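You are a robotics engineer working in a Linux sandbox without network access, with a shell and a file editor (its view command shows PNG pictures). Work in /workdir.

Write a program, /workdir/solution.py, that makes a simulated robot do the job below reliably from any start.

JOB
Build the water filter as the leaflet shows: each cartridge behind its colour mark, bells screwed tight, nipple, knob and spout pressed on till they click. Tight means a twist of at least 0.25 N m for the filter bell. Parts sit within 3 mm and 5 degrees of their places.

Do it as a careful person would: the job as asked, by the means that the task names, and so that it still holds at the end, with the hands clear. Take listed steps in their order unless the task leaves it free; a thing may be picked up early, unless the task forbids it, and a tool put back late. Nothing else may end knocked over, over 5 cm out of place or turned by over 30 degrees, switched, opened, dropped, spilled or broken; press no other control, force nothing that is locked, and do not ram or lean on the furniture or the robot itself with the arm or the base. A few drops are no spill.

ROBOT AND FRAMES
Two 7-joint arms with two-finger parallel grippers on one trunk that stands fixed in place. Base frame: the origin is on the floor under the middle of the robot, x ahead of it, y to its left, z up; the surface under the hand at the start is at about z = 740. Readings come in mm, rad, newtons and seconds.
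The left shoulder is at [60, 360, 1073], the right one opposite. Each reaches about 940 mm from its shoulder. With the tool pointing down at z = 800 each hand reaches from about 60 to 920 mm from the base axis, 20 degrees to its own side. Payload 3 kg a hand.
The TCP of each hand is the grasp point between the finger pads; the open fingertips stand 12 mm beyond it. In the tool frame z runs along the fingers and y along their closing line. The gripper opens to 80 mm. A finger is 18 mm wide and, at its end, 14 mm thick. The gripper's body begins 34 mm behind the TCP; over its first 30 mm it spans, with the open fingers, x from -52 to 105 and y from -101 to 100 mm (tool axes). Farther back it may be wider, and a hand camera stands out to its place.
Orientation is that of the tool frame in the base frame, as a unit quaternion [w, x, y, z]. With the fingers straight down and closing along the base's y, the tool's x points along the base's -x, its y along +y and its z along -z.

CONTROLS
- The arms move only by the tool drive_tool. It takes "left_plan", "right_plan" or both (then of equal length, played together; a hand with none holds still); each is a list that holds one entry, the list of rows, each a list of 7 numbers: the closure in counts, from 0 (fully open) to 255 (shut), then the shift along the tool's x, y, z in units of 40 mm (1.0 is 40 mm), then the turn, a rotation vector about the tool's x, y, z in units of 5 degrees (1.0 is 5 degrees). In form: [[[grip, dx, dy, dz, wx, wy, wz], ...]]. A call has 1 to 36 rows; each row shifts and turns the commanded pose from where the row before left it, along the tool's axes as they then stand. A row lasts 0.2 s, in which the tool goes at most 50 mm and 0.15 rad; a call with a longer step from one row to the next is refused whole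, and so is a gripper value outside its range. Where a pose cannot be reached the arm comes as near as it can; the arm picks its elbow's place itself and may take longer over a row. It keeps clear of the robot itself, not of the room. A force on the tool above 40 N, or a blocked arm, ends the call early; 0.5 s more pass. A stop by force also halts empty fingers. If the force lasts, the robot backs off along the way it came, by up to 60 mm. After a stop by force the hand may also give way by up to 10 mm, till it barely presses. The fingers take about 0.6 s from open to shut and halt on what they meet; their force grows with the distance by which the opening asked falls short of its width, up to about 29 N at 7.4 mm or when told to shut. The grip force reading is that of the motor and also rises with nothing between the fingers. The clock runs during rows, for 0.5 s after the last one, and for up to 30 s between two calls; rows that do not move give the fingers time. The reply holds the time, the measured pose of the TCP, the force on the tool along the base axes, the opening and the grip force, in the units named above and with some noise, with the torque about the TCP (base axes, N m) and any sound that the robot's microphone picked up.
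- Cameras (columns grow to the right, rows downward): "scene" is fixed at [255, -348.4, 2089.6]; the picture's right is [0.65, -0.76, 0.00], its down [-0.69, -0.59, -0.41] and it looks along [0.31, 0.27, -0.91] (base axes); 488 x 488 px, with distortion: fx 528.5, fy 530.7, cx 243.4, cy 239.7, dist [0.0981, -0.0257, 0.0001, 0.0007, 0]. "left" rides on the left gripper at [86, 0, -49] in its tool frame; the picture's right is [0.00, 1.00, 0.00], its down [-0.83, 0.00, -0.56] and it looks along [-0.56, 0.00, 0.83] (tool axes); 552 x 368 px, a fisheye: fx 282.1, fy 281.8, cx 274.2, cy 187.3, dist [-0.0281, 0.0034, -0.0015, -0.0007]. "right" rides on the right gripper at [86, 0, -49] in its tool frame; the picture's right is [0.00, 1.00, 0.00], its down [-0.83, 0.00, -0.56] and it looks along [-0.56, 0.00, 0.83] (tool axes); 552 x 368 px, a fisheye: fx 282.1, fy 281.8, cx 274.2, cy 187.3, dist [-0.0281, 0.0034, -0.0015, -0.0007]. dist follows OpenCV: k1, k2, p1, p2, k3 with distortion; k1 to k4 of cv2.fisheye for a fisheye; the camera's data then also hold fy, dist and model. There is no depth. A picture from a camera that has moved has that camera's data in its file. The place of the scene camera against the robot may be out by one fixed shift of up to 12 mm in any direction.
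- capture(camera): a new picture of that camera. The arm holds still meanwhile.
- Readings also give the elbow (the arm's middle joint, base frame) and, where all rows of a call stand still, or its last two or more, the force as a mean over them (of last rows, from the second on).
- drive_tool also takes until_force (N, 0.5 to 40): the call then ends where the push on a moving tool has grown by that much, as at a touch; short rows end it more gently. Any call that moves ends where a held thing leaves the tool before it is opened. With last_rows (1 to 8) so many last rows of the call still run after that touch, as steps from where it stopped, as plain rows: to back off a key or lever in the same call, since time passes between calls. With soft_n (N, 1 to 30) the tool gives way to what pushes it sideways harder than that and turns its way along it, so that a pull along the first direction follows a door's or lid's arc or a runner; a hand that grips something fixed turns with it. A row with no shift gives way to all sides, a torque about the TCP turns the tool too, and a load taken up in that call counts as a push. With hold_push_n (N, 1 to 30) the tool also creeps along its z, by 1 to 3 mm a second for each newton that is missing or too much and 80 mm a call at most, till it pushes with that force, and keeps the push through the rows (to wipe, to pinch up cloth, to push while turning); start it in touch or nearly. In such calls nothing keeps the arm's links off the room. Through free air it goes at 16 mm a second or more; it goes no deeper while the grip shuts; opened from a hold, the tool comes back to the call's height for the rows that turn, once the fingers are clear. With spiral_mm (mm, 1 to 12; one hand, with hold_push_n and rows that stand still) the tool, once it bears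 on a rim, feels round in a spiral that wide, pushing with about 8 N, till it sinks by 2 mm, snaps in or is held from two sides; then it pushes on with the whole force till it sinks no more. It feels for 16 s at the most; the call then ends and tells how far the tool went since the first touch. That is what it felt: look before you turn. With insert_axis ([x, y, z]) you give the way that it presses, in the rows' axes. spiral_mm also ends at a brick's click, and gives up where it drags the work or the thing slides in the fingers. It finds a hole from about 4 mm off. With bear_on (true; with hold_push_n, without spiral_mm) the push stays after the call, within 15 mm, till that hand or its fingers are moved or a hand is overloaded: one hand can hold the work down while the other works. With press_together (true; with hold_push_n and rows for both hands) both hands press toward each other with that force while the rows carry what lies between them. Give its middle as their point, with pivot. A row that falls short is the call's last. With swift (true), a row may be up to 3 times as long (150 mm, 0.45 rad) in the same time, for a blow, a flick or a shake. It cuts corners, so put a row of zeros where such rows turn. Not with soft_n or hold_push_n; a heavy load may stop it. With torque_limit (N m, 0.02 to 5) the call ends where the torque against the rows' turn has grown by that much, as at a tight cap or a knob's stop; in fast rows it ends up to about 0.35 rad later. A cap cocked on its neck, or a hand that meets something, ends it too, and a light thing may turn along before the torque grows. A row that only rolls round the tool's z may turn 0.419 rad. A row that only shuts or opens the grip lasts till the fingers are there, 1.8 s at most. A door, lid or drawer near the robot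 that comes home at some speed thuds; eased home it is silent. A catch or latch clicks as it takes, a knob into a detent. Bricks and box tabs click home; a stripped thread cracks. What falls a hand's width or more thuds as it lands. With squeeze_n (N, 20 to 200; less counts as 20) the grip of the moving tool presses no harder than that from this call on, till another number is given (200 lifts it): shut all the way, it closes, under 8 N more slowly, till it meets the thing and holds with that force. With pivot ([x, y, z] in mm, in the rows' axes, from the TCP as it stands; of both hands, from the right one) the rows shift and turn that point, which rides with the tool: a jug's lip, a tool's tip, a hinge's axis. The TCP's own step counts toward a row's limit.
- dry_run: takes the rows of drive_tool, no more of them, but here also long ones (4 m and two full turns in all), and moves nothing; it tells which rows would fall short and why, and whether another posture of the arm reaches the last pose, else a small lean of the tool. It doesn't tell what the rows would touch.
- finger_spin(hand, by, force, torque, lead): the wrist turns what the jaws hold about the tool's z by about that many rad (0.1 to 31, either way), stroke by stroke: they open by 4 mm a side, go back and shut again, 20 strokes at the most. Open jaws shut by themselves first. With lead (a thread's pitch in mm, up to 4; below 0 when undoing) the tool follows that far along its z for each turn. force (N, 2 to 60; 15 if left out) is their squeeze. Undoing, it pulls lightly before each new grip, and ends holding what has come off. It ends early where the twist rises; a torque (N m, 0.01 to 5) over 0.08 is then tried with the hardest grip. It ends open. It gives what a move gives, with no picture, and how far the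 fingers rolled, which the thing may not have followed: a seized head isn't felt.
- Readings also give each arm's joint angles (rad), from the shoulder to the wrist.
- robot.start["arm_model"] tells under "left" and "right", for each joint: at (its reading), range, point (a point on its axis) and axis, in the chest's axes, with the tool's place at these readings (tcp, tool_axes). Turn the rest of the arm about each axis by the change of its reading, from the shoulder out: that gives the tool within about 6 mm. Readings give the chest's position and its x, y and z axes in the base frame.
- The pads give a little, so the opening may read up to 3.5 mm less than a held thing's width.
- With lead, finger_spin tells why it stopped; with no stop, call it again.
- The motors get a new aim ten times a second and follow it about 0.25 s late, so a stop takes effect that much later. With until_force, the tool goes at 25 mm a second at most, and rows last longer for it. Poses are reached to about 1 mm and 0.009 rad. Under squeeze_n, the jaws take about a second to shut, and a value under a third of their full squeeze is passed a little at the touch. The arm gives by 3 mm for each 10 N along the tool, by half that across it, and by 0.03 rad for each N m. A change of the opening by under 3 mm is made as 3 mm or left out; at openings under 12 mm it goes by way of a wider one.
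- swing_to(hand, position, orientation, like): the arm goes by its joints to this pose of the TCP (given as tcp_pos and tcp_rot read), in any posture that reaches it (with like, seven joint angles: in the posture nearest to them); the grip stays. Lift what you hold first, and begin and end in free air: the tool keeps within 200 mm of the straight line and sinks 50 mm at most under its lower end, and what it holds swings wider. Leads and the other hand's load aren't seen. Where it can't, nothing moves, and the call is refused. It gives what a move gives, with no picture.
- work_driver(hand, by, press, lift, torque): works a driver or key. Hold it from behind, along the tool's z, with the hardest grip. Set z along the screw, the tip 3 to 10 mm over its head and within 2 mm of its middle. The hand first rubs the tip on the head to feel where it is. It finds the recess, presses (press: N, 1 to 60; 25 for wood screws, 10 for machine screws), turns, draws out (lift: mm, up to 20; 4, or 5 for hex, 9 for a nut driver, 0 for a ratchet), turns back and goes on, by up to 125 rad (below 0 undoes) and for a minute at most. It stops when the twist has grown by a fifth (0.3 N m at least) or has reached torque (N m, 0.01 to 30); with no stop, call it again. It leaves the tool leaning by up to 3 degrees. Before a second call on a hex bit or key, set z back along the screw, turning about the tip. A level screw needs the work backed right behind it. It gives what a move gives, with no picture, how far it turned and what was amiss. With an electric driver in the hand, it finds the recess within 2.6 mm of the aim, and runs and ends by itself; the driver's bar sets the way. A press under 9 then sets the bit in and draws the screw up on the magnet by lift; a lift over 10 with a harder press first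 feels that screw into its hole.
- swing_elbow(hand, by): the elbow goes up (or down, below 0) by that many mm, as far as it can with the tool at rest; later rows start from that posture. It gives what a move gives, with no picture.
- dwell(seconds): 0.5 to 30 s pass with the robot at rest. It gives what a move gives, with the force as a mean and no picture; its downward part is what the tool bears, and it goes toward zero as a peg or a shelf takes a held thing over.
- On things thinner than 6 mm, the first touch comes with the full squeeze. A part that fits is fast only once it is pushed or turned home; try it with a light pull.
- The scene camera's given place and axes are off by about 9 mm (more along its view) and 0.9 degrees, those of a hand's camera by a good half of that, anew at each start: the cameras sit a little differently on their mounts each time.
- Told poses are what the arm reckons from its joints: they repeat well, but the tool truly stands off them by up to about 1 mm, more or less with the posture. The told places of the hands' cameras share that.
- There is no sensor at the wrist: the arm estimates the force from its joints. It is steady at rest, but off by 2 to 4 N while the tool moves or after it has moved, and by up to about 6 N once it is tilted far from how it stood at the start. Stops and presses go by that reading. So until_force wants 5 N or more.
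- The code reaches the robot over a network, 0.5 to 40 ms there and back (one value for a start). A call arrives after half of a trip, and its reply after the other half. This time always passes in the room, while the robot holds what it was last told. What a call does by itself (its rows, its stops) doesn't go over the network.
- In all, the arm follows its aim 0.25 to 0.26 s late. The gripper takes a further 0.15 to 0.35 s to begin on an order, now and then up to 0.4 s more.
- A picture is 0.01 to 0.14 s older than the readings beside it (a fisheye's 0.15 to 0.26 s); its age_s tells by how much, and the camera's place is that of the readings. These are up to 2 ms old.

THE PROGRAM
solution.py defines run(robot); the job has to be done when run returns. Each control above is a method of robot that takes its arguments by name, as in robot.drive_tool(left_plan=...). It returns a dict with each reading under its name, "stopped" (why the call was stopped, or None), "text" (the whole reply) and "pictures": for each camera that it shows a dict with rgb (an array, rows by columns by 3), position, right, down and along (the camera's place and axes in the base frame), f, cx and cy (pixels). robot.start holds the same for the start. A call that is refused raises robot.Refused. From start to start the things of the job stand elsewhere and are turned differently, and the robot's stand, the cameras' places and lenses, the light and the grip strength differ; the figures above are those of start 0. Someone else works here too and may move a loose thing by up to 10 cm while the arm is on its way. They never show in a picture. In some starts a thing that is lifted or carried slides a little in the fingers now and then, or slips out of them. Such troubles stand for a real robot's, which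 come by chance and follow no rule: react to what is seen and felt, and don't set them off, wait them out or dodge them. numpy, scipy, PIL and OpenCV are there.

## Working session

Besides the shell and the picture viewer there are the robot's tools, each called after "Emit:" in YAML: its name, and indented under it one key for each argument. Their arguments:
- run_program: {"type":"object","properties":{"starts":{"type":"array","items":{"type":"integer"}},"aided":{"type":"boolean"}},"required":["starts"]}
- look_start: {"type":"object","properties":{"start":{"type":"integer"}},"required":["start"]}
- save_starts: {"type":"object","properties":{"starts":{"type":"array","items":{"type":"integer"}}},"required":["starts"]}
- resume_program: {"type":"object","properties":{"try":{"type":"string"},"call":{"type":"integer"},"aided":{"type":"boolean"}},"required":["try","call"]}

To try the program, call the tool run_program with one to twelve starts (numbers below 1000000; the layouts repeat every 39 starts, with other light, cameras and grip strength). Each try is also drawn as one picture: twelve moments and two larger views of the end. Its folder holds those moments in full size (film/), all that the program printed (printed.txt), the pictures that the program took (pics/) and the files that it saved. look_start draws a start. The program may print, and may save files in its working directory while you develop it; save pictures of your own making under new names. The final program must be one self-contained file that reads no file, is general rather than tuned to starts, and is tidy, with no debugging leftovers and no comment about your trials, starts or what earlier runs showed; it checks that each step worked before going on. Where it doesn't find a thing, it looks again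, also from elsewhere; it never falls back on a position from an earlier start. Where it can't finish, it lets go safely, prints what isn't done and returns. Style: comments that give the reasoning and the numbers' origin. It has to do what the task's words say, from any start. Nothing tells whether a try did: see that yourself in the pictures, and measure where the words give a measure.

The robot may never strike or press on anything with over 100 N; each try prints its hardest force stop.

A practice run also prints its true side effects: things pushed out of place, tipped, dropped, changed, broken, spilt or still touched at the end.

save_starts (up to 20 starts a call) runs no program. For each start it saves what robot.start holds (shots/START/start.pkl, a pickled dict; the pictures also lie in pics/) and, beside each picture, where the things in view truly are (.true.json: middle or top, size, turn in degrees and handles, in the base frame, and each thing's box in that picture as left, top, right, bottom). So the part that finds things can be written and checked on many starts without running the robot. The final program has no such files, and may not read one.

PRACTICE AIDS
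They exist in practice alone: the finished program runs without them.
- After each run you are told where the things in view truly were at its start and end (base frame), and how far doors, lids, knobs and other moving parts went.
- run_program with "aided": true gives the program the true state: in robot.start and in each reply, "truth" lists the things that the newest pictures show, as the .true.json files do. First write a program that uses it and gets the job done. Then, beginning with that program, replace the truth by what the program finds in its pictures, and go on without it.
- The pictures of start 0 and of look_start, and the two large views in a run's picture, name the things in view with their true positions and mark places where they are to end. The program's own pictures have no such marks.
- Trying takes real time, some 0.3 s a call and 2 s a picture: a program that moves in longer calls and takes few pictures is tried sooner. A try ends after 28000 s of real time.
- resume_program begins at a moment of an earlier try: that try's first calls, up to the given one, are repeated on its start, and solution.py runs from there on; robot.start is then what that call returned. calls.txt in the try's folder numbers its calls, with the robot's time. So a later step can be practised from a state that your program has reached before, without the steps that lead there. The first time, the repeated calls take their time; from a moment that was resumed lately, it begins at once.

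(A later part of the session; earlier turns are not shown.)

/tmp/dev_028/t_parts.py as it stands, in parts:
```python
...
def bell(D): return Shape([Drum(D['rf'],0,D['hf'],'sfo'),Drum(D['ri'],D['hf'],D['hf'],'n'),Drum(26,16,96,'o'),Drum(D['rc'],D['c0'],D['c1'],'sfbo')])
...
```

```bash
cd /workdir; cat dev/p2_shapes.py; cat dev/show.py; ls runs/047_start1096 runs/047_start1096/pics | tail -50
```

```text
# ---------------------------------------------------------------- shapes

# An upright cylinder of a part. The letters in `edges` tell which of its edges show well:
# s its two sides, f the near half of its foot, n and b the near and the back half of its top
# rim; with o it is opaque and hides what lies behind it.
Drum = namedtuple("Drum", "r low high edges x y", defaults=(0.0, 0.0))
# A spot of colour at height z, r from the axis (x, y) on the side that faces the camera.
Spot = namedtuple("Spot", "colour r z x y", defaults=(0.0, 0.0))
TUBE_R = 5.0


@dataclass
class Shape:
    """A part about the middle of its foot: drums, straight edges, the middle line of a bent
    tube, and spots of colour that tell it from things of a like outline."""
    drums: list
    spots: list = field(default_factory=list)
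    lines: list = field(default_factory=list)
    tube: list = field(default_factory=list)

    def outline(self, eye):
        """Points on the edges that show from `eye` (own frame), and the edges' directions."""
        spacing = np.linalg.norm(eye) / 90      # about 3 px
        pieces = [segment(a, b, spacing) for a, b in self.lines]
        for d in self.drums:
            facing = np.arctan2(eye[1] - d.y, eye[0] - d.x)
            side = np.arccos(min(1.0, d.r / (gap(eye, (d.x, d.y)) + 1e-9)))
            if "s" in d.edges and side > 0.3:
                for a in (facing - side, facing + side):
                    x, y = d.x + d.r * np.cos(a), d.y + d.r * np.sin(a)
                    pieces.append(segment((x, y, d.low), (x, y, d.high), spacing))
            if "f" in d.edges:
                pieces.append(arc(d, d.low, facing, side, spacing))
            if "n" in d.edges:
                pieces.append(arc(d, d.high, facing, side, spacing))
            if "b" in d.edges and eye[2] > d.high:
                pieces.append(arc(d, d.high, facing + np.pi, np.pi - side, spacing))
        for a, b in zip(self.tube, self.tube[1:]):
            middle, along = segment(a, b, 1.5 * spacing)
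            across = np.cross(along, unit(middle - eye))
            clear = np.linalg.norm(across, axis=1) > 0.4    # a tube seen end on has no sides
            pieces += [((middle + s * TUBE_R * unit(across))[clear], along[clear]) for s in (-1, 1)]
        points, along = (np.vstack(column) for column in zip(*pieces))
        seen = ~self.hides(points, eye, -0.4)    # shrunk, so that it does not hide its own edges
        return points[seen], along[seen]

    def posts(self, pose):
        """The shape as upright posts for the hand to stay clear of: rows of x, y, top, radius."""
        tops = [(d.x, d.y, d.high, d.r) for d in self.drums] + [(x, y, z + TUBE_R, TUBE_R) for x, y, z in self.tube]
        return np.c_[apply(pose, np.array(tops)[:, :3]), np.array(tops)[:, 3]]

    def solid(self, margin):
        """The shape, grown, as something that hides but has no edges to go by."""
        drums = [Drum(d.r + margin, d.low - margin, d.high + margin, "o", d.x, d.y) for d in self.drums]
        return Shape(drums, tube=self.tube)

    def side_on(self, sides=True):
        """The shape as it shows when it lies: the near rims of all its drums, and maybe their sides."""
        return replace(self, drums=[d._replace(edges=d.edges.replace("s", "") + ("sn" if sides else "n"))
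                                    for d in self.drums])

    def hides(self, points, eye, margin):
        """Which of the points lie behind this shape, grown by `margin` (all in its own frame)."""
        ray = eye - points
        rise = np.where(np.abs(ray[:, 2]) < 1e-6, 1e-6, ray[:, 2])
        hidden = np.zeros(len(points), bool)
        for d in self.drums:
            if "o" in d.edges:
                ends = (np.array([[d.low - margin], [d.high + margin]]) - points[:, 2]) / rise
                first, last = np.maximum(ends.min(0), 0), np.minimum(ends.max(0), 1)
                to_axis = np.array([d.x, d.y]) - points[:, :2]
                t = (to_axis * ray[:, :2]).sum(1) / ((ray[:, :2] ** 2).sum(1) + 1e-9)
                miss = to_axis - np.clip(t, first, last)[:, None] * ray[:, :2]
                hidden |= (first < last) & (np.linalg.norm(miss, axis=1) < d.r + margin)
        for a, b in zip(self.tube, self.tube[1:]):
            for centre in segment(a, b, 4.0)[0]:
                t = np.clip(((centre - points) * ray).sum(1) / (ray ** 2).sum(1), 0, 1)
                hidden |= np.linalg.norm(points + t[:, None] * ray - centre, axis=1) < TUBE_R + margin
        return hidden


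def fractions(length, spacing):
    n = int(np.ceil(length / spacing))
    return (np.arange(n) + 0.5) / max(n, 1)


def segment(a, b, spacing):
    a, b = np.array(a, float), np.array(b, float)
    t = fractions(np.linalg.norm(b - a), spacing)
    return a + t[:, None] * (b - a), np.tile(unit(b - a), (len(t), 1))


def arc(drum, z, middle, half, spacing):
    a = middle + half * (2 * fractions(2 * half * drum.r, spacing) - 1)
    c, s = np.cos(a), np.sin(a)
    return (np.stack([drum.x + drum.r * c, drum.y + drum.r * s, z + 0 * a], 1),
            np.stack([-s, c, 0 * a], 1))

"""show.py RUN [n ...|a-b] : overlays of the fits in these views"""
import sys; sys.path.insert(0,'/workdir/dev')
from tools import *
import glob
def dbg(run): return pickle.load(open(glob.glob(f'/workdir/runs/{run}/debug.pkl')[0],'rb'))
def mk(s): return Shape([Drum(*d) for d in s[0]],[],s[1],s[2])
def view(D,n,mount=None):
    d=D['views'][n]; pic=dict(d['pic']); pic['rgb']=cv2.imdecode(pic['rgb'],1); v=View(pic,d['tool'],d['opening'],d['mount'] if mount is None else mount); v.raw=pic['rgb']; v.truth=d['truth']; v.n=n; return v
def overlay(D,n,sc,box=None,only=None):
    v=view(D,n); im=(255*(v.raw[:,:,::-1]/255.)**.7).astype(np.uint8); im=cv2.resize(im,None,fx=sc,fy=sc,interpolation=cv2.INTER_CUBIC); c=None
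    for f in D['fits']:
        if f['n']!=n: continue
        v.in_front=[(mk(s),p) for s,p in f['front']]; P=v.outline(mk(f['shape']),f['pose'])[0]; W=apply(f['pose'],P); W=W[v.usable[v.pixels(W)]>0]; uv=(v.project(W)+.5)*sc-.5
        if f['name']!='base' and len(uv): c=(uv.min(0)+uv.max(0))/2
        for u,w in uv: cv2.circle(im,(int(round(u*8)),int(round(w*8))),5,(0,255,0) if f['name']=='base' else (0,0,255),-1,cv2.LINE_AA,3)
    if box: im=cv2.getRectSubPix(im,box,tuple(float(int(x)) for x in (c if c is not None else np.array(im.shape[1::-1])/2)))
    im=np.ascontiguousarray(im[::-1,::-1]); cv2.putText(im,str(n),(5,20),0,.7,(255,0,255),2); return im
if __name__=='__main__':
    o=dict(a.split('=') for a in sys.argv[1:] if '=' in a); ims=[]
    for a in sys.argv[1:]:
        if '=' in a: continue
        if 'start' in a: D=dbg(a); continue
        lo,hi=(map(int,a.split('-')) if '-' in a else (int(a),int(a)))
        ims+=[overlay(D,n,float(o.get('sc',.9)),eval(o['box']) if 'box' in o else None) for n in D['views'] if lo<=n<=hi]
    grid(ims,int(o.get('cols',3)))
332_right.json
332_right.png
337_right.json
337_right.png
339_right.json
339_right.png
345_right.json
345_right.png
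348_right.json
348_right.png
350_right.json
350_right.png
354_right.json
354_right.png
356_right.json
356_right.png
359_right.json
359_right.png
361_right.json
361_right.png
365_right.json
365_right.png
367_right.json
367_right.png
370_right.json
370_right.png
372_right.json
372_right.png
376_right.json
376_right.png
379_right.json
379_right.png
390_right.json
390_right.png
393_right.json
393_right.png
403_right.json
403_right.png
406_right.json
406_right.png
411_right.json
411_right.png
414_right.json
414_right.png
417_right.json
417_right.png
420_right.json
420_right.png
423_right.json
423_right.png
```

```bash
cd /workdir; cat dev/p1_head.py dev/p4_kit.py; sed -n 250,285p dev/p6_job.py
```

```text
"""Builds the water filter: seal rings, cartridges, bells, then nipple, knob and spout.

Things are found with the hand cameras, by laying the outline of each part's known shape
over the edges in the picture. Lengths are in mm, angles in degrees, poses are 4 x 4 matrices.
"""
import re
from collections import namedtuple
from dataclasses import dataclass, field, replace
from functools import cached_property

import cv2
import numpy as np
from scipy.ndimage import gaussian_filter
from scipy.spatial.transform import Rotation


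# ---------------------------------------------------------------- geometry

def frame(origin=(0, 0, 0), axes=np.eye(3)):
    pose = np.eye(4)
    pose[:3, :3], pose[:3, 3] = axes, origin
    return pose


def turn(rotvec):
    return Rotation.from_rotvec(rotvec, degrees=True).as_matrix()


def upright(x, y, z, yaw=0.0):
    return frame((x, y, z), turn([0, 0, yaw]))


def apply(pose, points):
    return np.asarray(points, float) @ pose[:3, :3].T + pose[:3, 3]


def inverse(pose):
    return frame(-pose[:3, :3].T @ pose[:3, 3], pose[:3, :3].T)


def nudge(pose, twist, pivot):
    """The pose shifted by twist[:3] and turned by twist[3:] about the point pivot."""
    return frame(pivot + twist[:3], turn(twist[3:])) @ frame(-np.asarray(pivot)) @ pose


def rotvec_of(pose):
    return Rotation.from_matrix(pose[:3, :3]).as_rotvec(degrees=True)


def at_height(pose, z):
    return frame((pose[0, 3], pose[1, 3], z), pose[:3, :3])


def raised(pose, rise):
    return frame((0, 0, rise)) @ pose


def lean_of(pose):
    return np.degrees(np.arccos(np.clip(pose[2, 2], -1, 1)))


def yaw_of(pose):
    return np.degrees(np.arctan2(pose[1, 0], pose[0, 0]))


def unit(v):
    return v / (np.linalg.norm(v, axis=-1, keepdims=True) + 1e-9)


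def gap(a, b):
    """Distance between two points as seen from above."""
    return float(np.hypot(a[0] - b[0], a[1] - b[1]))



# ---------------------------------------------------------------- the kit
# The sizes are the kit's own, measured off its parts. The base's frame lies on the table under
# its middle, x along the row of necks from IN to OUT, y toward its back.

TABLE = 740.0
CLEAR = TABLE + 185     # hands and loads cross at this height, 25 mm over a mounted bell
DECK = 34.0     # the base's top face
THREAD = 45.0   # a bell's foot where it comes to rest on the neck's thread
NECKS = [(-86, 24), (0, 24), (86, 24)]
INLET, VALVE, OUTLET = (-112.3, -42.9), (43.1, -42.9), (112.3, -42.9)
MARKS = [(x - 30, -65, 19) for x, _ in NECKS]   # the colour marks on the front label

BASE = Shape(
    drums=[Drum(*d, *at) for at in NECKS for d in ((23.3, DECK, 48, "sfbo"), (19.6, 48, 48, "nb"), (6.5, 48, 56, "so"))]
    + [Drum(*d, *at) for at in (INLET, OUTLET) for d in ((10.8, DECK, 48, "sfbo"), (6, 48, 48, "nb"))]
    + [Drum(9.8, DECK, 40.8, "sfbo", *VALVE), Drum(3.8, 41, 51, "so", *VALVE)],
    spots=[Spot("blue", 9, 40, *INLET), Spot("blue", 9, 40, *OUTLET), Spot("blue", 8, 38, *VALVE)],
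    lines=[((-129, y, DECK), (129, y, DECK)) for y in (-64.9, 62.9)]
    + [((x, -60, DECK), (x, 58, DECK)) for x in (-133.7, 133.7)])

# The two rails that the rings lie across, about the middle of a ring.
RAILS = Shape([], lines=[((-45, y, 0), (45, y, 0)) for y in (-17.5, -12.5, 12.5, 17.5)])


@dataclass(eq=False)
class Part:
    name: str
    shape: Shape
    count: int
    rest: float         # its foot above the table, in the tray
    entry: float        # its foot above the table where it meets the rim of its place
    seat: float         # its foot above the table once it is home
    hold: float         # the fingertips' lowest point above its foot
    width: float        # the opening that the jaws read on it
    opening: float      # the opening that leaves room round it and beside its neighbours
    tilt: float = 0.0   # the least lean of the hand toward the robot
    sag: float = 0.0    # how far it leans toward its own x, in the tray
    turns: range = range(1)     # the headings to search, for a part that is not round
    topples: bool = False       # it is tall enough to fall over if it slips out of the fingers

    @property
    def is_round(self):
        return len(self.turns) == 1

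    @property
    def height(self):
        return self.shape.posts(np.eye(4))[:, 2].max()

    def resting(self, x, y, heading):
        return upright(x, y, TABLE + self.rest, heading) @ frame(axes=turn([0, self.sag, 0]))

    def toppled(self, pose):
        """The pose after a fall from this one toward its own x."""
        return pose @ frame((0, 0, self.width / 2), turn([0, 90, 0]))


def cartridge(colour):
    shape = Shape([Drum(17.9, 0, 96.6, "sfbo"), Drum(7.3, 96.6, 96.6, "nb")],
                  [Spot(colour, 18, z) for z in (20, 40, 60, 80)])
    return Part(f"{colour} cartridge", shape, 1, rest=4, entry=58, seat=DECK, hold=69, width=35.4, opening=56, topples=True)


def swan_neck():
    """The spout's middle line: up the stem, round two bends, down to the mouth (along +x)."""
    quarter = np.radians(np.linspace(0, 90, 7))
    return ([(0, 0, 36.4)] + [(30.9 * (1 - np.cos(a)), 0, 108.5 + 30.9 * np.sin(a)) for a in quarter]
            + [(43.9 + 18.3 * np.sin(a), 0, 121.1 + 18.3 * np.cos(a)) for a in quarter] + [(62.2, 0, 103)])


RING = Part("seal ring", Shape([Drum(28.6, 0.2, 3.8, "sfb"), Drum(25.2, 0.2, 0.2, "b"), Drum(25.2, 3.8, 3.8, "n")],
                               [Spot("dark", 27.5, 3), Spot("dark", -26, 3)]),
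            3, rest=12, entry=48, seat=DECK, hold=-1.5, width=5.3, opening=20, tilt=12)
CARTRIDGES = {colour: cartridge(colour) for colour in ("white", "black", "orange")}
BELL = Part("bell", Shape([Drum(28.8, 0, 16.5, "sfo"), Drum(26.4, 16.5, 16.5, "n"), Drum(26, 16, 95, "o"),
                           Drum(28.6, 95, 116.6, "sfbo"), Drum(18, 116, 122, "o")],
                          [Spot("blue", 28.8, 8), Spot("blue", 28.6, 106), Spot("blue", 0, 121)]),
            3, rest=4, entry=48, seat=38, hold=98, width=57.5, opening=72, topples=True)
NIPPLE = Part("nipple", Shape([Drum(9.9, 12.2, 28.5, "sfbo"), Drum(5.2, 28.5, 49.5, "so"), Drum(4.3, 49.5, 49.5, "b")],
                              [Spot("brass", 9.9, 24), Spot("brass", 5, 38)]),
              1, rest=6, entry=48, seat=36, hold=29.5, width=9.5, opening=36, tilt=25)
KNOB = Part("knob", Shape([Drum(13.3, 0, 21.1, "sfbo")], [Spot("blue", 13, 10), Spot("blue", 0, 21)]),
            1, rest=4, entry=53, seat=40, hold=3.5, width=26.4, opening=40, tilt=15)
SPOUT = Part("spout", Shape([Drum(9.9, 13.4, 36.4, "sfbo")], [Spot("dark", 12, 5)], tube=swan_neck()),
             1, rest=5, entry=48, seat=36, hold=94.5, width=9.5, opening=36, sag=2.5, turns=range(-30, 31, 3))

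    # ------------------------------------------------------------ fetching

    def posts_round(self, point):
        """What stands on the base and in the trays, apart from what stands at this point."""
        posts = np.vstack([self.assembly().posts(self.base),
                           *(part.shape.posts(pose) for stock in self.stock.values() for part, pose in stock)])
        return posts[np.linalg.norm(posts[:, :2] - point[:2], axis=1) > 8]

    def best_heading(self, hand, part, pose, grasp, swing=0):
        """Turns a round part's pose so that the hand points as nearly away from its shoulder (or
        `swing` off that) as it can with 10 mm of room all round, or else so that it has the most room."""
        posts, heading = self.posts_round(pose[:3, 3]), hand.heading_to(pose[:3, 3]) + swing

        def merit(angle):
            return min(headroom(upright(*pose[:3, 3], heading + angle) @ grasp, part.opening, posts), 10) - 0.03 * abs(angle)
        return upright(*pose[:3, 3], heading + max(range(-60, 61, 5), key=merit))

    def nearer(self, at):
        """The hand that can stand upright over this place."""
        return min(self.kit, key=lambda hand: gap(hand.shoulder, self.spot(at)))

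    def pick(self, hand, part, at, view, pose):
        """Takes the part, with the hand already leaning as it will have to at the part's place."""
        heights = np.array([TABLE + part.seat, CLEAR]) + part.hold + 15
        tilt = max(part.tilt, *(hand.tilt_to_reach(p, heights) for p in (pose[:3, 3], self.spot(at))))
        if part is RING:
            # A ring is pinched by its wall (26.7 mm off its middle), between the rails, on the side
            # away from the tray's rim.
            pose = fit([view], part.shape, pose, (5, 5, 0.2, 0, 0, 0)).pose
            rails = view.search(RAILS, pose, 2, range(-20, 21))[0].pose
            pose = upright(*pose[:3, 3], yaw_of(rails) + 90)
            grasp = grasp_at(part.hold, tilt, aside=np.copysign(26.7, self.trays[hand][1] - pose[1, 3]))
        elif part is SPOUT:
            # The arc passes under the camera, 20 degrees to one side so that the foot stays in view.
            grasp = grasp_at(part.hold, tilt, heading=200)
```

```bash
cd /workdir; python3 dev/show.py 047_start1096 328 331 334 344 357 360 sc=1.0 cols=3; cat dev/p3_vision.py
```

```text
# ---------------------------------------------------------------- vision

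# Colours go by the ratios of their channels, wide enough for any colour cast, and by their
# brightness, where 1 is that of the palest tenth of the picture.
COLOURS = {
    "blue": lambda r, g, b: (b > 1.45 * r + 0.03) & (b > 1.1 * g),
    "brass": lambda r, g, b: (b < 0.6 * r) & (g > 0.45 * r) & (g < 1.15 * r),
    "orange": lambda r, g, b: (b < 0.55 * r) & (g < 0.8 * r),
    "white": lambda r, g, b: (g > 0.42) & (b > 0.6 * r) & (np.maximum(g, b) < 1.25 * r),
    "black": lambda r, g, b: (g < 0.42) & (b > 0.5 * r - 0.03) & (np.maximum(g, b) < 1.35 * r + 0.03),
    "dark": lambda r, g, b: (g < 0.68) & (np.maximum(g, b) < 1.22 * r + 0.03),
}

Edges = namedtuple("Edges", "view points found normals weights")
Sighting = namedtuple("Sighting", "pose score")


class View:
    """One picture of a hand's fisheye camera, with the hand's state at that moment."""

    def __init__(self, picture, tool, opening, mount):
        self.rgb = cv2.GaussianBlur(picture["rgb"].astype(np.float32), (0, 0), 0.7)
        axes = Rotation.from_matrix(np.array([picture[k] for k in ("right", "down", "along")]).T)
        self.told = frame(picture["position"], axes.as_matrix())
        self.focal = np.array([picture["f"], picture["fy"]])
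        self.centre = np.array([picture["cx"], picture["cy"]])
        self.bend = [*picture["dist"][::-1], 1.0]
        self.tool, self.opening = tool, opening
        self.in_front = []      # (shape, pose) of things that may hide what is looked for
        self.set_mount(mount)

    def set_mount(self, mount):
        """`mount` is the camera's true pose in the frame of its told one."""
        self.camera = self.told @ mount
        self.eye = self.camera[:3, 3]
        # Usable: inside the lens circle and off the fingers. A finger is its tip (18 x 14 mm)
        # and the link that flares out from it toward the gripper's body.
        self.usable = np.zeros(self.rgb.shape[:2], np.uint8)
        cv2.circle(self.usable, tuple(int(c) for c in self.centre), 290, 1, -1)
        self.usable[:3] = self.usable[-3:] = self.usable[:, :3] = self.usable[:, -3:] = 0
        for side in (-1, 1):
            for section in (((-1, 13), (15, 13), (18, -8), (-1, -8)), ((6, -6), (18, -2), (48, -34), (22, -34))):
                corners = [(x, side * (self.opening / 2 + y), z) for x in (-10, 10) for y, z in section]
                hull = cv2.convexHull(np.int32(np.round(self.project(apply(self.tool, corners)))))
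                cv2.fillConvexPoly(self.usable, hull, 0)

    def project(self, points):
        p = (points - self.eye) @ self.camera[:3, :3]
        off = np.hypot(p[..., 0], p[..., 1]) + 1e-9
        angle = np.arctan2(off, p[..., 2])
        return p[..., :2] * (angle * np.polyval(self.bend, angle ** 2) / off)[..., None] * self.focal + self.centre

    def pixels(self, points):
        """Row and column indices of the points; those outside land on the unusable border."""
        uv = np.rint(self.project(points)).astype(int)
        return np.clip(uv[..., 1], 0, len(self.rgb) - 1), np.clip(uv[..., 0], 0, self.rgb.shape[1] - 1)

    @cached_property
    def tones(self):
        return self.rgb / np.percentile(self.rgb[self.usable > 0].mean(1), 90)

    @cached_property
    def directions(self):
        """For each pixel, the doubled angle of the colour's gradient as a complex number. Its
        size nears 1 on any edge with a step of over a tenth of the brightness there."""
        gx, gy = (cv2.Sobel(self.rgb, cv2.CV_32F, *d, scale=1 / 8) for d in ((1, 0), (0, 1)))
        xx, yy, xy = (cv2.GaussianBlur((a * b).sum(2), (0, 0), 0.6) for a, b in ((gx, gx), (gy, gy), (gx, gy)))
        floor = (1.5 + 0.05 * self.rgb.mean(2)) ** 2
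        return (xx - yy + 2j * xy) / (xx + yy + floor)

    def normals(self, points, along):
        tangent = unit(self.project(points + 0.1 * along) - self.project(points))
        return tangent[..., ::-1] * (-1, 1)

    def outline(self, shape, pose):
        """The shape's outline: points and directions in its own frame, and normals in the picture."""
        points, along = shape.outline(apply(inverse(pose), self.eye))
        world = apply(pose, points)
        seen = np.ones(len(points), bool)
        for other, place in self.in_front:
            if other is not shape:
                back = inverse(place)
                seen &= ~other.solid(1.5).hides(apply(back, world), apply(back, self.eye), 0.5)
        return points[seen], along[seen], self.normals(world[seen], along[seen] @ pose[:3, :3].T)

    def agreement(self, points, normals, blur=0.0):
        """For each outline in the stack, how well the picture's edges run along it (0 to 1).
        An outline that is mostly out of view scores low."""
        at = self.pixels(points)
        usable = self.usable[at]
        directions = gaussian_filter(self.directions, blur)[at]
        agree = (directions * (normals[..., 0] - 1j * normals[..., 1]) ** 2).real
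        return (agree * usable).sum(1) / np.maximum(usable.sum(1), max(0.5 * points.shape[1], 12))

    def scores(self, shape, pose, shifts):
        points, _, normals = self.outline(shape, pose)
        return self.agreement(apply(pose, points) + np.asarray(shifts)[:, None], normals)

    def score(self, shape, pose):
        return float(self.scores(shape, pose, [(0, 0, 0)])[0])

    def coloured(self, shape, pose, shifts):
        """For each shift of the pose: do most of the shape's spots in view have their colour?"""
        right, seen = np.zeros((2, len(shifts)))
        for spot in shape.spots:
            axis = apply(pose, (spot.x, spot.y, spot.z)) + shifts
            toward = self.eye - axis
            at = self.pixels(axis + spot.r * unit(toward - np.outer(toward @ pose[:3, 2], pose[:3, 2])))
            right += COLOURS[spot.colour](*self.tones[at].T) * self.usable[at]
            seen += self.usable[at]
        return right >= 0.7 * np.maximum(seen, min(1, len(shape.spots)))

    def grid(self, point, *ranges):
        """Shifts within the given ranges of x, y and z, about 1.3 px apart as seen at the point."""
        step = 1.3 * np.linalg.norm(point - self.eye) / self.focal[0]
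        ticks = [np.arange(np.ceil(low / step), high / step + 0.01) * step for low, high in ranges]
        return np.stack(np.meshgrid(*ticks), -1).reshape(-1, 3)

    def scan(self, shape, poses, shifts, also=()):
        """Sightings of the shape at any of the poses under any of the shifts, the best first.
        The score is the mean of this view and of those in `also`."""
        hits = []
        for pose in poses:
            likely = shifts[self.coloured(shape, pose, shifts)]
            # The outline changes little within 40 mm, so one serves each tile of that size.
            tiles, member = np.unique(np.rint(likely / 40) * 40, axis=0, return_inverse=True)
            for i, tile in enumerate(tiles):
                inside = likely[member.ravel() == i]
                scores = np.mean([view.scores(shape, frame(tile) @ pose, inside - tile) for view in (self, *also)], 0)
                hits.append(Sighting(frame(inside[scores.argmax()]) @ pose, float(scores.max())))
        best = []
        for hit in sorted(hits, key=lambda h: -h.score):
            if all(gap(hit.pose[:3, 3], b.pose[:3, 3]) > 25 for b in best):
                best.append(hit)
        return best

    def search(self, shape, guess, reach, turns=(0,), rises=(0,), also=()):
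        """Scans within `reach` of the guess, turned about the vertical and raised as listed."""
        poses = [nudge(guess, np.array([0, 0, rise, 0, 0, angle]), guess[:3, 3]) for angle in turns for rise in rises]
        return self.scan(shape, poses, self.grid(guess[:3, 3], (-reach, reach), (-reach, reach), (0, 0)), also)

    def match(self, shape, pose, span):
        """Finds, across each point of the outline, the edge that lies within `span` px."""
        points, _, normals = self.outline(shape, pose)
        world = apply(pose, points)
        keep = self.usable[self.pixels(world)] > 0
        if not keep.any():
            return Edges(self, points[keep], normals[keep], normals[keep], np.zeros(0))
        points, normals, uv = points[keep], normals[keep], self.project(world[keep])
        steps = np.arange(-span - 0.75, span + 0.76, 0.25)
        profile = 0
        for aside in (-1, 0, 1):
            at = uv[:, None] + steps[:, None] * normals[:, None] + aside * normals[:, None, ::-1] * [1, -1]
            profile = profile + cv2.remap(self.rgb, np.float32(at), None, cv2.INTER_CUBIC) / 3
        slope = np.linalg.norm(profile[:, 4:] - profile[:, :-4], axis=2)
        before, peak, after, steps = slope[:, :-2], slope[:, 1:-1], slope[:, 2:], steps[3:-3]
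        strength = peak / (1.5 + 0.05 * profile.mean((1, 2)))[:, None]
        merit = np.sqrt(strength) * np.exp(-0.5 * (steps / span) ** 2) * (peak >= before) * (peak > after)
        pick = np.arange(len(uv)), merit.argmax(1)
        vertex = (before - after)[pick] / np.minimum((before - 2 * peak + after)[pick], -1e-6)
        offset = steps[pick[1]] + 0.125 * np.clip(vertex, -1, 1)
        weights = np.clip(strength[pick] / 2 - 0.2, 0, 1) * (merit[pick] > 0)
        return Edges(self, points, uv + offset[:, None] * normals, normals, weights)


def hunt(views, shape, pose, hinge, low, high):
    """The pose that fits best among those shifted along and turned about the axes of `hinge`
    within these bounds. That is too many for a grid, so the best of some random draws are
    scattered afresh, ever more finely, on ever sharper edges."""
    chance, low, high = np.random.default_rng(0), np.array(low), np.array(high)
    local = inverse(hinge) @ pose
    outlines = [view.outline(shape, pose)[:2] for view in views]
    twists = chance.uniform(low, high, (10000, 6))
    for scatter in (0.1, 0.07, 0.05, 0.035, 0.025, 0.015, 0.01, 0.0):
        axes = (hinge[:3, :3] @ turn(twists[:, 3:])).transpose(0, 2, 1)
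        origins = apply(hinge, twists[:, None, :3])
        scores = 0
        for view, (points, along) in zip(views, outlines):
            world = apply(local, points) @ axes + origins
            scores = scores + view.agreement(world, view.normals(world, along @ local[:3, :3].T @ axes), 30 * scatter)
        best = twists[np.argsort(-scores)[:40]]
        twists = np.clip(chance.normal(best.repeat(30, 0), scatter * (high - low)), low, high)
    return hinge @ frame(best[0, :3], turn(best[0, 3:])) @ local


def fit(views, shape, pose, slack, pivot=(0, 0, 0), expected=None):
    """Refines a pose on the edges of all the views, and scores it in the last of them. `slack`
    tells how far the shape's point `pivot` may plausibly lie off the expected pose (by default
    the given one) along the shape's x, y and z, and how far it may be turned about them."""
    expected = pose if expected is None else expected
    for span in (3, 2, 1.5):
        pose = solve([view.match(shape, pose, span) for view in views], pose, expected, slack, pivot, span)[0]
    return Sighting(pose, views[-1].score(shape, pose))


def solve(matches, pose, expected, slack, pivot, span, mount=None):
    """Gauss-Newton on the distances (px) between outline and edges, with Cauchy weights against
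    stray edges. If a camera mount is given, it is solved for as well. Returns pose and mount."""
    sigma = np.r_[np.maximum(slack, 1e-3), (10, 10, 10, 1, 1, 1) if mount is not None else np.full(6, 1e-3)]
    prior = np.kron(np.eye(4), expected[:3, :3].T) / sigma[:, None]
    for scale in np.array([3, 1.5, 1, 1]) * max(0.35, span / 5):
        centre = apply(pose, pivot)
        drift = np.r_[centre - apply(expected, pivot), rotvec_of(pose @ inverse(expected)), np.zeros(6)]
        rows, errors = [prior], [prior @ drift]
        for view, points, found, normals, weights in matches:
            world = apply(pose, points)
            uv = view.project(world)
            error = ((uv - found) * normals).sum(1)
            slope = np.stack([((view.project(world + 0.01 * e) - uv) * normals).sum(1) * 100 for e in np.eye(3)], 1)
            axes = view.camera[:3, :3]
            row = np.hstack([slope, np.radians(np.cross(world - centre, slope)),
                             -slope @ axes, -np.radians(np.cross(world - view.eye, slope)) @ axes])
            trust = weights / np.sqrt(1 + (error / scale) ** 2)
            rows.append(row * trust[:, None])
            errors.append(error * trust)
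        step = -np.linalg.lstsq(np.vstack(rows), np.concatenate(errors), rcond=None)[0]
        pose = nudge(pose, step[:6], centre)
        if mount is not None:
            mount = mount @ frame(step[6:9], turn(step[9:]))
            for edges in matches:
                edges.view.set_mount(mount)
    return pose, mount
```

View /workdir/v/a.png

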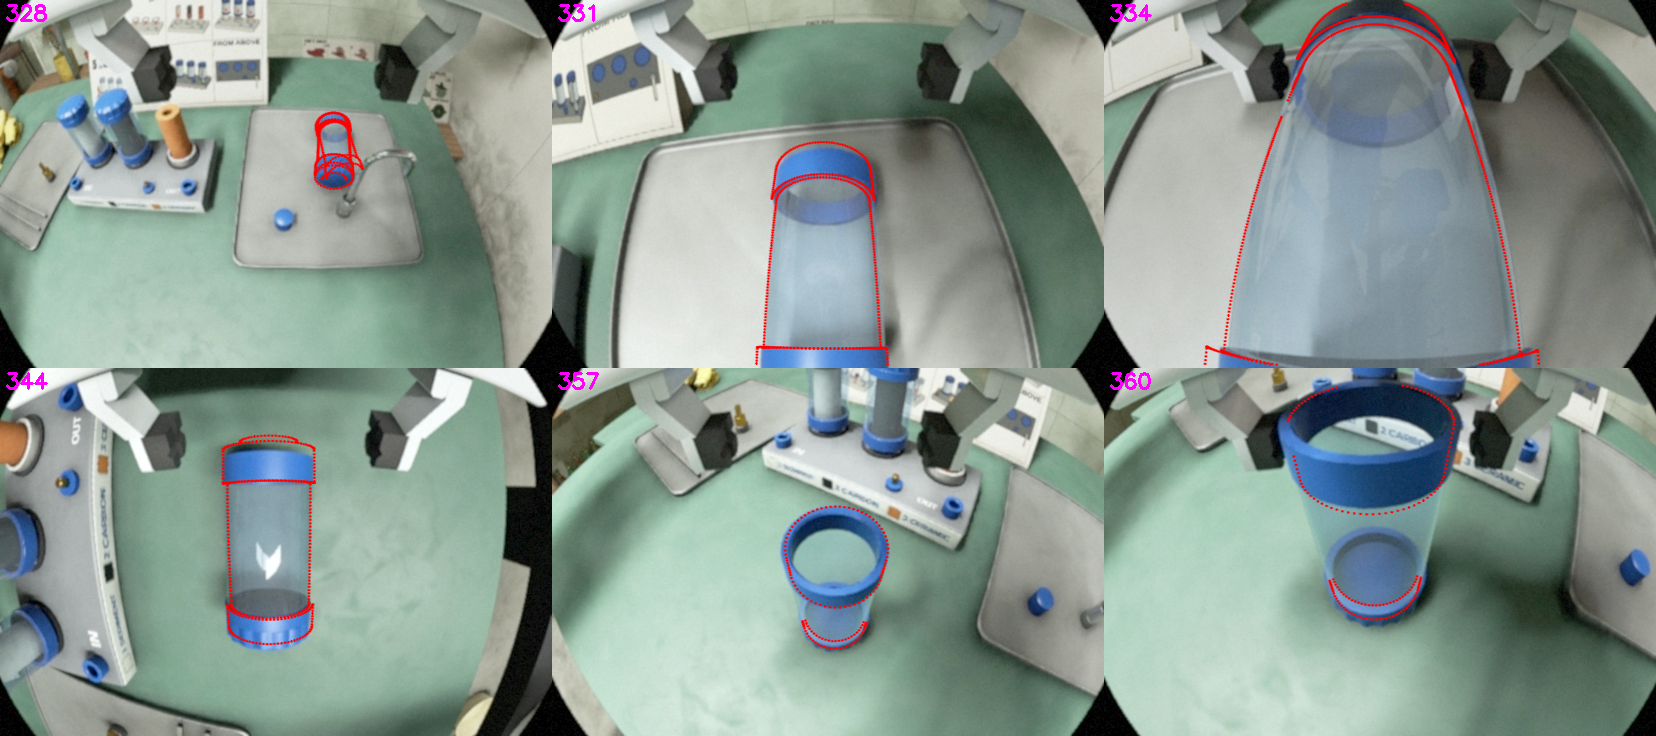

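```bash
cd /workdir; cat dev/t_lie2.py; cat dev/x_top.py; cat dev/p9_debug.py; cat dev/tools.py; for r in runs/04[4-7]* runs/038* runs/039* runs/04[0-2]*; do n=$(grep -c "fit bell.*tilt \(8[0-9]\|9[0-9]\) " $r/log.txt 2>/dev/null); [ "$n" != "0" ] && echo $r $n; done
```

```text
import sys; sys.path.insert(0,'/workdir/dev')
from show import *
from multiprocessing import Pool
def one(a):
    run,step,part,k=a; D=dbg(run); L=open(f'/workdir/runs/{run}/log.txt').read().split('\n')
    l=[l for l in L if 'STEP '+step in l][0]; c=int(l.split('call ')[1].split()[0]); S=eval(l.split('STATE ')[1]); tray=np.array(S['trays'][k])
    t0=float(([x for x in L[L.index(l):] if 'toppled on' in x]+[l])[0].split()[0])
    ns=[n for n,d in D['views'].items() if d['t']>t0 and abs(d['tool'][2,3]-1060)<3][:2]; views=[view(D,n) for n in ns]
    part={**CARTRIDGES,'bell':BELL}[part]; t=time.time(); out=[]
    shape,middle=part.shape.side_on(),(0,0,part.height/2); guess=part.toppled(part.resting(*tray[:2],0))
    ends=replace(shape,drums=[d._replace(edges=d.edges.replace('s','')) for d in shape.drums])
    for hit in views[-1].search(ends,guess,260,range(0,360,8),also=views[:-1])[:3]:
        start=hunt(views,shape,hit.pose,hit.pose@frame(middle),(-10,-5,-5,-6,-10,0),(4,5,5,6,10,0)); pose=fit(views,shape,start,(3,3,3,3,3,0),middle).pose
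        T=[np.linalg.norm(apply(pose,middle)-x['centre']) for x in views[-1].truth if x['tilt']>60]
        out.append((round(hit.score,2),round(min(v.score(shape,pose) for v in views),2),round(min(v.score(ends,pose) for v in views),2),int(min(T+[999]))))
    return run,part.name[:5],out,round(time.time()-t)
A=[('046_start1088','cartridge 1','white',0),('046_start1089','cartridge 2','black',0),('046_start1091','cartridge 2','black',0),('046_start1091','cartridge 2','white',0),('046_start1092','cartridge 3','orange',0),('046_start1093','cartridge 3','orange',0)]
A+=[(f'046_start{s}','setting on bell 1','bell',1) for s in (1088,1089,1091,1093)]
A+=[(f'043_start{s}',st,p,k) for s in range(1088,1100,2) for st,p,k in (('nipple','white',0),('nipple','black',0))]
with Pool(2) as P:
    for r in P.imap(one,A): print(*r)

_pick = Job.pick; _done = set()
def pick(self, hand, part, at, view, pose):
    _pick(self, hand, part, at, view, pose)
    seed = int(abs(self.robot.start["left_tcp_pos"][0]) * 10); rng = np.random.default_rng(seed + (part is BELL))
    kind = "bell" if part is BELL else "cart" if "cartridge" in part.name else None
    if kind and kind not in _done and at == NECKS[seed % 3]:
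        _done.add(kind); ang = rng.uniform(-50, 50) + 180 * rng.integers(2) - 10 * (kind == "cart")
        held = hand.pose @ inverse(self.grasp); d = turn([0, 0, ang]) @ (1, 0, 0)
        log("TOPPLE", ang)
        hand.drive(hand.rows_to(nudge(hand.aim, np.r_[0, 0, 0, 27 * np.cross((0, 0, 1), unit(d))], held[:3, 3] + (0, 0, 70)), 45) + hand.still(2))
        hand.aim = hand.pose
        hand.lower(raised(hand.aim, -30), force=6)
        hand.grip(part.opening)
        hand.drive(hand.rows_to(raised(hand.aim, 120), 45) + hand.still(5))
        hand.aim = hand.pose; hand.unwind()
        raise Trouble("toppled on purpose")
Job.pick = pick


# ================================================================ DEBUG (development only)
import pickle, time, traceback
np.set_printoptions(suppress=True, precision=2, linewidth=220)
_LOG = open("log.txt", "w"); _T = [0.0]; _N = [0]; _FITS = []; _VIEWS = {}; _JOB = []
def log(*a):
    _LOG.write("%6.1f " % _T[0] + " ".join(str(x) for x in a) + "\n"); _LOG.flush()
_print = print
def print(*a):
    log("PRINT", *a); _print("%.0f" % _T[0], " ".join(str(x) for x in a)[:110])
_note = Hand.note
def note(self, r):
    _note(self, r); _T[0] = r["time_s"]; h = self.side
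    extra = [l[:230] for l in r["text"].split("\n") if l and not l.startswith(("left_", "right_", "left joints", "right joints", "chest", "time", "stops so"))]
    aim = getattr(self, "aim", self.pose)
    log("  #%d" % _N[0], h[0], self.pose[:3, 3], "hd%.0f tl%.0f" % (np.degrees(np.arctan2(-self.pose[0, 1], self.pose[1, 1])), 180 - lean_of(self.pose)),
        "e", self.pose[:3, 3] - aim[:3, 3], rotvec_of(self.pose @ inverse(aim)), "F", r.get(h + "_mean force", r[h + "_wrist_force"]), "o", self.opening, "g", r[h + "_grasp_force"], extra or "")
    return r
Hand.note = note
class Spy:
    def __init__(s, robot): s.r = robot; s.start = robot.start; s.Refused = robot.Refused; s.last = None
    def __getattr__(s, n):
        def f(**k):
            _N[0] += 1; s.last = getattr(s.r, n)(**k); return s.last
        return f
_look = Hand.look
def look(self):
    v = _look(self); r = self.robot.last; v.n = _N[0]; v.truth = r.get("truth") or []
    pic = dict(r["pictures"][self.side]); pic["rgb"] = cv2.imencode(".jpg", pic["rgb"], [1, 98])[1]
    _VIEWS[v.n] = dict(pic=pic, tool=v.tool, opening=v.opening, mount=self.mount, side=self.side, truth=v.truth, t=_T[0]); return v
Hand.look = look
_NAMES = {BASE.drums[0]: "base", CARTRIDGES["white"].shape.drums[0]: "cartridge", **{p.shape.drums[0]: p.name.split()[-1] for p in (RING, BELL, KNOB, NIPPLE, SPOUT)}}
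_fit = fit
def fit(views, shape, pose, slack, pivot=(0, 0, 0), expected=None):
    s = _fit(views, shape, pose, slack, pivot, expected); v = views[-1]
    name = {d[:3]: n for d, n in _NAMES.items()}[shape.drums[0][:3]]
    c = apply(s.pose, {"ring": (0, 0, 2), "cartridge": (0, 0, 48), "bell": (0, 0, 60), "knob": (0, 0, 11), "base": (0, 0, 29), "nipple": (0, 0, 24), "spout": (29, 0, 72)}[name])
    T = sorted((t for t in v.truth if name in t["name"]), key=lambda t: np.linalg.norm(c - t["centre"]))
    e = inverse(pose if expected is None else expected) @ s.pose
    log("     fit", name, "v%d" % v.n, "sc %.2f" % s.score, s.pose[:3, 3], "lean", s.pose[:2, 2] * 57.3, "yaw %.1f" % yaw_of(s.pose), "vs exp", e[:3, 3], rotvec_of(e),
        *(("| err", c - T[0]["centre"], "tilt", T[0]["tilt"], "yaw", T[0]["yaw"]) if T else ()))
    _FITS.append(dict(n=v.n, name=name, shape=([tuple(d) for d in shape.drums], shape.lines, shape.tube), pose=s.pose, guess=pose, expected=expected, score=s.score,
                      front=[(([tuple(d) for d in o.drums], o.lines, o.tube), p) for o, p in v.in_front if o is not shape]))
    return s
_attempt = Job.attempt
def attempt(self, name, action):
    if SKIP and name.startswith(tuple(SKIP)): return True
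    if STOP and name.startswith(STOP): raise KeyboardInterrupt
    log("STEP", name, "call", _N[0], "STATE", repr(dict(base=self.base if self.base is None else self.base.round(5).tolist(), mounts=[h.mount.round(5).tolist() for h in self.kit],
        trays=[self.trays[h].round(1).tolist() for h in self.kit if h in self.trays], marks=self.marks, stock=[[(p.name, q.round(3).tolist()) for p, q in self.stock.get(h, [])] for h in self.kit], mounted=[(p.name, at, z) for (p, at), z in self.mounted.items()], closure=[h.closure for h in self.kit])))
    return _attempt(self, name, action) or GO_ON
Job.attempt = attempt
_init = Job.__init__
def init(self, robot):
    _init(self, robot)
    if STATE:
        self.base = np.array(STATE["base"]); self.base_lost = False; self.marks = STATE["marks"]; P = {p.name: p for k in self.kit.values() for p in k}; self.mounted = {(P[m[0]], m[1]): m[2] if len(m) > 2 else P[m[0]].seat for m in STATE["mounted"]}
        for h, st in zip(self.kit, STATE["stock"]): self.stock[h] = [({p.name: p for p in self.kit[h]}[n], np.array(q)) for n, q in st]
        for h, m, t, c in zip(self.kit, STATE["mounts"], STATE["trays"], STATE["closure"]): h.mount = np.array(m); self.trays[h] = np.array(t); h.closure = c
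Job.__init__ = init
_run = run
def run(robot):
    spy = Spy(robot)
    if STATE: spy.start = robot.dwell(seconds=0.5)
    try: _run(spy)
    except KeyboardInterrupt: pass
    except Exception: log(traceback.format_exc()); _print(traceback.format_exc()[-600:])
    pickle.dump(dict(views=_VIEWS, fits=_FITS), open("debug.pkl", "wb")); _print("end %.0f s, %d calls" % (_T[0], _N[0]))
import pickle,json,sys,time
src=''.join(open(f'/workdir/dev/{n}.py').read() for n in ('p1_head','p2_shapes','p3_vision','p4_kit')); exec(src)
np.set_printoptions(suppress=True,precision=2,linewidth=200)
def load(path,mount=np.eye(4),hand=None):
    r=pickle.load(open('/workdir/runs/'+path+'.pkl','rb')); h,pic=list(r['pictures'].items())[0]; rd=r.get('read')
    if rd is None:
        A=np.array([pic['right'],pic['down'],pic['along']]).T@np.array([[0,1,0],[-.829,0,-.559],[-.559,0,.829]]); Q=Rotation.from_matrix(A); q=Q.as_quat(); rd={h+'_tcp_rot':[q[3],*q[:3]],h+'_tcp_pos':pic['position']-Q.apply([86,0,-49]),h+'_opening':80}
    q=rd[h+'_tcp_rot']
    v=View(pic,frame(rd[h+'_tcp_pos'],Rotation.from_quat([*q[1:],q[0]]).as_matrix()),rd[h+'_opening'],mount); v.raw=pic['rgb']; v.truth=r.get('truth'); v.name=path; return v
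def draw(v,items,sc=2,box=None,gam=.75):
    im=(255*(v.raw[:,:,::-1]/255.)**gam).astype(np.uint8); im[v.usable==0]=im[v.usable==0]//2+np.uint8([40,0,40])
    im=cv2.resize(im,None,fx=sc,fy=sc,interpolation=cv2.INTER_CUBIC); allp=[]
    for shape,pose in items:
        P,_,n=v.outline(shape,pose); uv=(v.project(apply(pose,P))+.5)*sc-.5; allp.append(uv)
        for u,w in uv: cv2.circle(im,(int(round(u*8)),int(round(w*8))),6,(0,0,255),-1,cv2.LINE_AA,3)
    if box:
        uv=np.vstack(allp); c=(uv.min(0)+uv.max(0))/2 if len(uv) else np.array(im.shape[1::-1])/2; im=cv2.getRectSubPix(im,box,(float(int(c[0])),float(int(c[1]))))
    return np.ascontiguousarray(im[::-1,::-1])
def grid(ims,cols,out='/workdir/v/a.png'):
    ims=list(ims)
    while len(ims)%cols: ims.append(ims[0]*0)
    cv2.imwrite(out,np.vstack([np.hstack(ims[i:i+cols]) for i in range(0,len(ims),cols)]))
def mshow(m): return np.r_[m[:3,3],Rotation.from_matrix(m[:3,:3]).as_rotvec(degrees=True)]
from scipy.spatial import cKDTree
def dimstep(build,D,keys,items,span=1.5,sig=1.0):
    """one Gauss-Newton step on dimensions; items = [(view,pose)]"""
    S=build(D); M=[v.match(S,p,span) for v,p in items]
    def res(D):
        S=build(D); o=[]
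        for (v,p),m in zip(items,M):
            P,n=v.outline(S,p); uv=v.project(apply(p,P)); u0=v.project(apply(p,m.points))
            if not len(u0): continue
            i=cKDTree(np.hstack([uv,3*n])).query(np.hstack([u0,3*m.normals]))[1]
            o.append(((uv[i]-m.found)*n[i]).sum(1))
        return np.concatenate(o)
    w=np.concatenate([m.weights for m in M]); r=res(D); J=np.stack([np.clip((res({**D,k:D[k]+.1})-r)/.1,-8,8) for k in keys],1); x=np.zeros(len(keys))
    for _ in range(6):
        t=w/np.sqrt(1+((r+J@x)/.4)**2); x=-np.linalg.lstsq(np.vstack([J*t[:,None],np.eye(len(keys))/sig]),np.r_[r*t,np.zeros(len(keys))],rcond=None)[0]
    return {**D,**{k:round(float(D[k]+d),2) for k,d in zip(keys,x)}},np.median(np.abs(r[w>.3]))
runs/045_start1078 5
runs/046_start1088 2
runs/046_start1089 4
runs/046_start1091 5
runs/046_start1093 2
runs/047_start1089 7
runs/047_start1091 12
runs/047_start1094 7
runs/047_start1096 7
runs/039_start1083
runs/040_start1083
runs/041_start1083
```

```bash
cd /workdir; cat dev/p5_hand.py
```

```text
# ---------------------------------------------------------------- hands

class Trouble(Exception):
    """Something went amiss that a fresh attempt may cure."""


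def aiming(heading, tilt, roll=0.0):
    """Tool axes with the fingers leaning out along `heading`; unrolled, they close level across it."""
    return turn([0, 0, heading]) @ turn([0, -tilt, 0]) @ turn([0, 0, roll]) @ np.diag([-1.0, 1.0, -1.0])


def grasp_at(height, tilt, heading=0.0, aside=0.0):
    """The tool's pose in a part's frame that sets the pads astride the part's axis, with the
    fingertips' lowest corner at `height`. The 17 mm pads have their middle 2.9 mm beyond the TCP."""
    drop = 9.1 * np.cos(np.radians(tilt)) + 9 * np.sin(np.radians(tilt))
    return frame((0, aside, height + drop), aiming(heading, tilt)) @ frame((0, 0, -2.9))


def standing_off(tool, point):
    """The tool's pose drawn back level, if need be, till the point lies well inside the picture.
    The camera looks 34 degrees beyond the fingers and sees 37 degrees to either side of that."""
    eye, ahead = apply(tool, (86, 0, -49)), unit(-tool[:3, 0] * (1, 1, 0))
    wanted = (eye[2] - point[2]) * np.tan(np.radians(180 - lean_of(tool) + 20))
    return frame(-ahead * max(0, wanted - (point - eye) @ ahead)) @ tool


def headroom(tool, opening, posts):
    """How far the hand, coming down to this pose, stays from the nearest of the posts."""
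    half = opening / 2
    boxes = [((-25, -101, -45), (25, 101, -34)), ((-32, -101, -105), (32, 101, -45)),     # body
             ((-53, -17, -88), (-32, 17, -42)), ((32, -22, -90), (112, 22, -48))]         # camera and its mount
    for s in (-1, 1):
        boxes += [((-9, s * half, -8), (9, s * (half + 16), 12)), ((-9, s * half, -34), (9, s * (half + 40), -18))]
    points = apply(tool, np.vstack([
        np.stack(np.meshgrid(*(np.linspace(a, b, int(abs(b - a) / 10) + 2) for a, b in zip(*box))), -1).reshape(-1, 3)
        for box in boxes]))
    beside = np.linalg.norm(points[:, None, :2] - posts[:, :2], axis=2) - posts[:, 3]
    return np.maximum(beside, points[:, None, 2] - posts[:, 2]).min()


class Hand:
    """One arm with its gripper and camera. Rows are steps from the commanded pose, `aim`, which
    runs ahead of the measured `pose` while the hand presses on something."""

    def __init__(self, robot, side):
        self.robot, self.side = robot, side
        self.outward = 1 if side == "left" else -1
        self.shoulder = np.array([60, 360 * self.outward, 1073])
        self.home = frame((480, 380 * self.outward, 1060), aiming(0, 0))
        self.mount = np.eye(4)
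        self.closure = 0
        self.clicked = False
        self.note(robot.start)
        self.aim = self.pose

    def note(self, reply):
        w, *xyz = reply[f"{self.side}_tcp_rot"]
        self.pose = frame(reply[f"{self.side}_tcp_pos"], Rotation.from_quat([*xyz, w]).as_matrix())
        self.opening = reply[f"{self.side}_opening"]
        self.roll = np.degrees(reply[f"{self.side}_joint angles"][6]) * self.outward    # the arms are mirrored
        self.push = reply.get(f"{self.side}_mean force", reply[f"{self.side}_wrist_force"])[2]
        self.clicked |= bool(re.search(r"heard:.*(snap|click)", reply["text"]))
        return reply

    def still(self, count):
        return [[self.closure, 0, 0, 0, 0, 0, 0]] * count

    def rows_to(self, goal, step):
        """Rows of at most `step` mm and 8 degrees (a row may turn 8.6) from the aim to the goal."""
        way = inverse(self.aim) @ goal
        shift, spin = way[:3, 3], rotvec_of(way)
        count = int(max(1, np.ceil(np.linalg.norm(shift) / step - 1e-6), np.ceil(np.linalg.norm(spin) / 8)))
        self.aim = goal
        return [[self.closure, *(turn(-spin * i / count) @ shift / count / 40).tolist(), *(spin / count / 5).tolist()]
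                for i in range(count)]

    def drive(self, rows, **options):
        """Plays the rows. Returns why they were stopped, or None."""
        for i in range(0, len(rows), 36):
            reply = self.note(self.robot.drive_tool(**{f"{self.side}_plan": [rows[i:i + 36]]}, **options))
            if reply["stopped"]:
                self.aim = self.pose
                return reply["stopped"]
        return None

    def move(self, *goals, step=45):
        """Moves through free air. The arm lags by a good row, so a still row after each leg
        keeps it from cutting the corner, and two at the end bring it to rest for a picture.
        It stops up to a millimetre beside its aim, and much the same after the next short move;
        reckoning that move from the measured pose makes up for it."""
        rows = [row for goal in goals for row in self.rows_to(goal, step) + self.still(1)]
        stopped = self.drive(rows + self.still(1))
        self.aim = self.pose
        if stopped:
            raise Trouble(f"the {self.side} hand was {stopped}")
        if np.linalg.norm(self.pose[:3, 3] - goals[-1][:3, 3]) > 10:
            raise Trouble(f"the {self.side} hand fell short of its goal")

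    def travel(self, goal, height):
        """Goes to the goal, with the TCP at `height` or above on the way across."""
        legs = [at_height(pose, height) for pose in (self.aim, goal) if pose[2, 3] < height - 1]
        self.move(*legs, goal)

    def lower(self, goal, force=8, step=5):
        """Goes down to the goal, or till the push has grown by `force`. True if it touched."""
        touched = self.drive(self.rows_to(goal, step) + self.still(2), until_force=force) is not None
        if touched:
            self.aim = at_height(goal, self.pose[2, 3])
        return touched

    def press(self, push):
        """Presses straight down till something clicks or the force at rest reads `push`. The arm
        gives about 1 mm for 2 N, so 2 mm steps stay short of the robot's 40 N stop."""
        for _ in range(20):
            if self.clicked or self.push > push:
                break
            self.drive(self.rows_to(raised(self.aim, -2), 5) + self.still(3))

    def ease(self):
        """Takes the push off."""
        self.drive(self.rows_to(at_height(self.aim, self.pose[2, 3] + 0.5), 5) + self.still(1))

    def feel_for_hole(self):
        """Lets a part that bears on the rim of its place feel its way in, straight down."""
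        self.drive(self.still(3), hold_push_n=10, spiral_mm=5, insert_axis=(-self.pose[2, :3]).tolist())
        self.aim = self.pose

    def grip(self, opening, squeeze=200):
        self.closure = round(255 * (1 - opening / 80))
        self.drive(self.still(1), squeeze_n=squeeze)

    def holds(self, part):
        """The pads give, so the opening may read up to 3.5 mm under a held thing's width."""
        return self.closure == 255 and abs(self.opening - part.width) < min(3.5, part.width / 2)

    def look(self):
        return View(self.robot.capture(camera=self.side)["pictures"][self.side], self.pose, self.opening, self.mount)

    def park(self):
        """Up and back over its own tray, out of the other arm's way."""
        if gap(self.pose[:3, 3], self.home[:3, 3]) > 20:
            self.travel(self.home, CLEAR + 15)

    def unwind(self):
        """Parks by the joints, in the arm's first posture: leaning far aside twists the arm out of it."""
        self.move(at_height(self.aim, max(self.aim[2, 3], CLEAR + 65)))     # a swing may sink by 50 mm
        self.note(self.robot.swing_to(hand=self.side, position=self.home[:3, 3].tolist(), orientation=[0, 0, 1, 0],
                                      like=self.robot.start[f"{self.side}_joint angles"]))
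        self.aim = self.pose

    def heading_to(self, point):
        return np.degrees(np.arctan2(*(point - self.shoulder)[1::-1]))

    def tilt_to_reach(self, point, heights):
        """The least lean that lets the TCP stand over the point at all these heights. The wrist
        lies 207 mm behind the TCP and 88 mm toward the shoulder, and keeps 8 mm short of the
        719 mm that the stretched arm spans."""
        tilts = np.radians(np.arange(35))[:, None]
        out = gap(point, self.shoulder) - 88 * np.cos(tilts) - 207 * np.sin(tilts)
        up = np.array(heights) + 207 * np.cos(tilts) - 88 * np.sin(tilts) - self.shoulder[2]
        return int((np.hypot(out, up).max(1) > 711).sum())

    def grasp_across(self, pose, height, roll):
        """A grasp from above on a lying part, that far from its foot, and rolled by 0 or 180 degrees.
        The pads' middle stays 3 mm over its axis, which keeps the fingertips off the table."""
        point = apply(pose, (0, 0, height))
        heading, tilt = self.heading_to(point), self.tilt_to_reach(point, (point[2], CLEAR + 115))
        x, y, _ = pose[:3, 2] @ aiming(heading, tilt)
        axes = aiming(heading, tilt, roll - np.degrees(np.arctan(y / x)))
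        return inverse(pose) @ frame(point, axes) @ frame((0, 0, -6))
```

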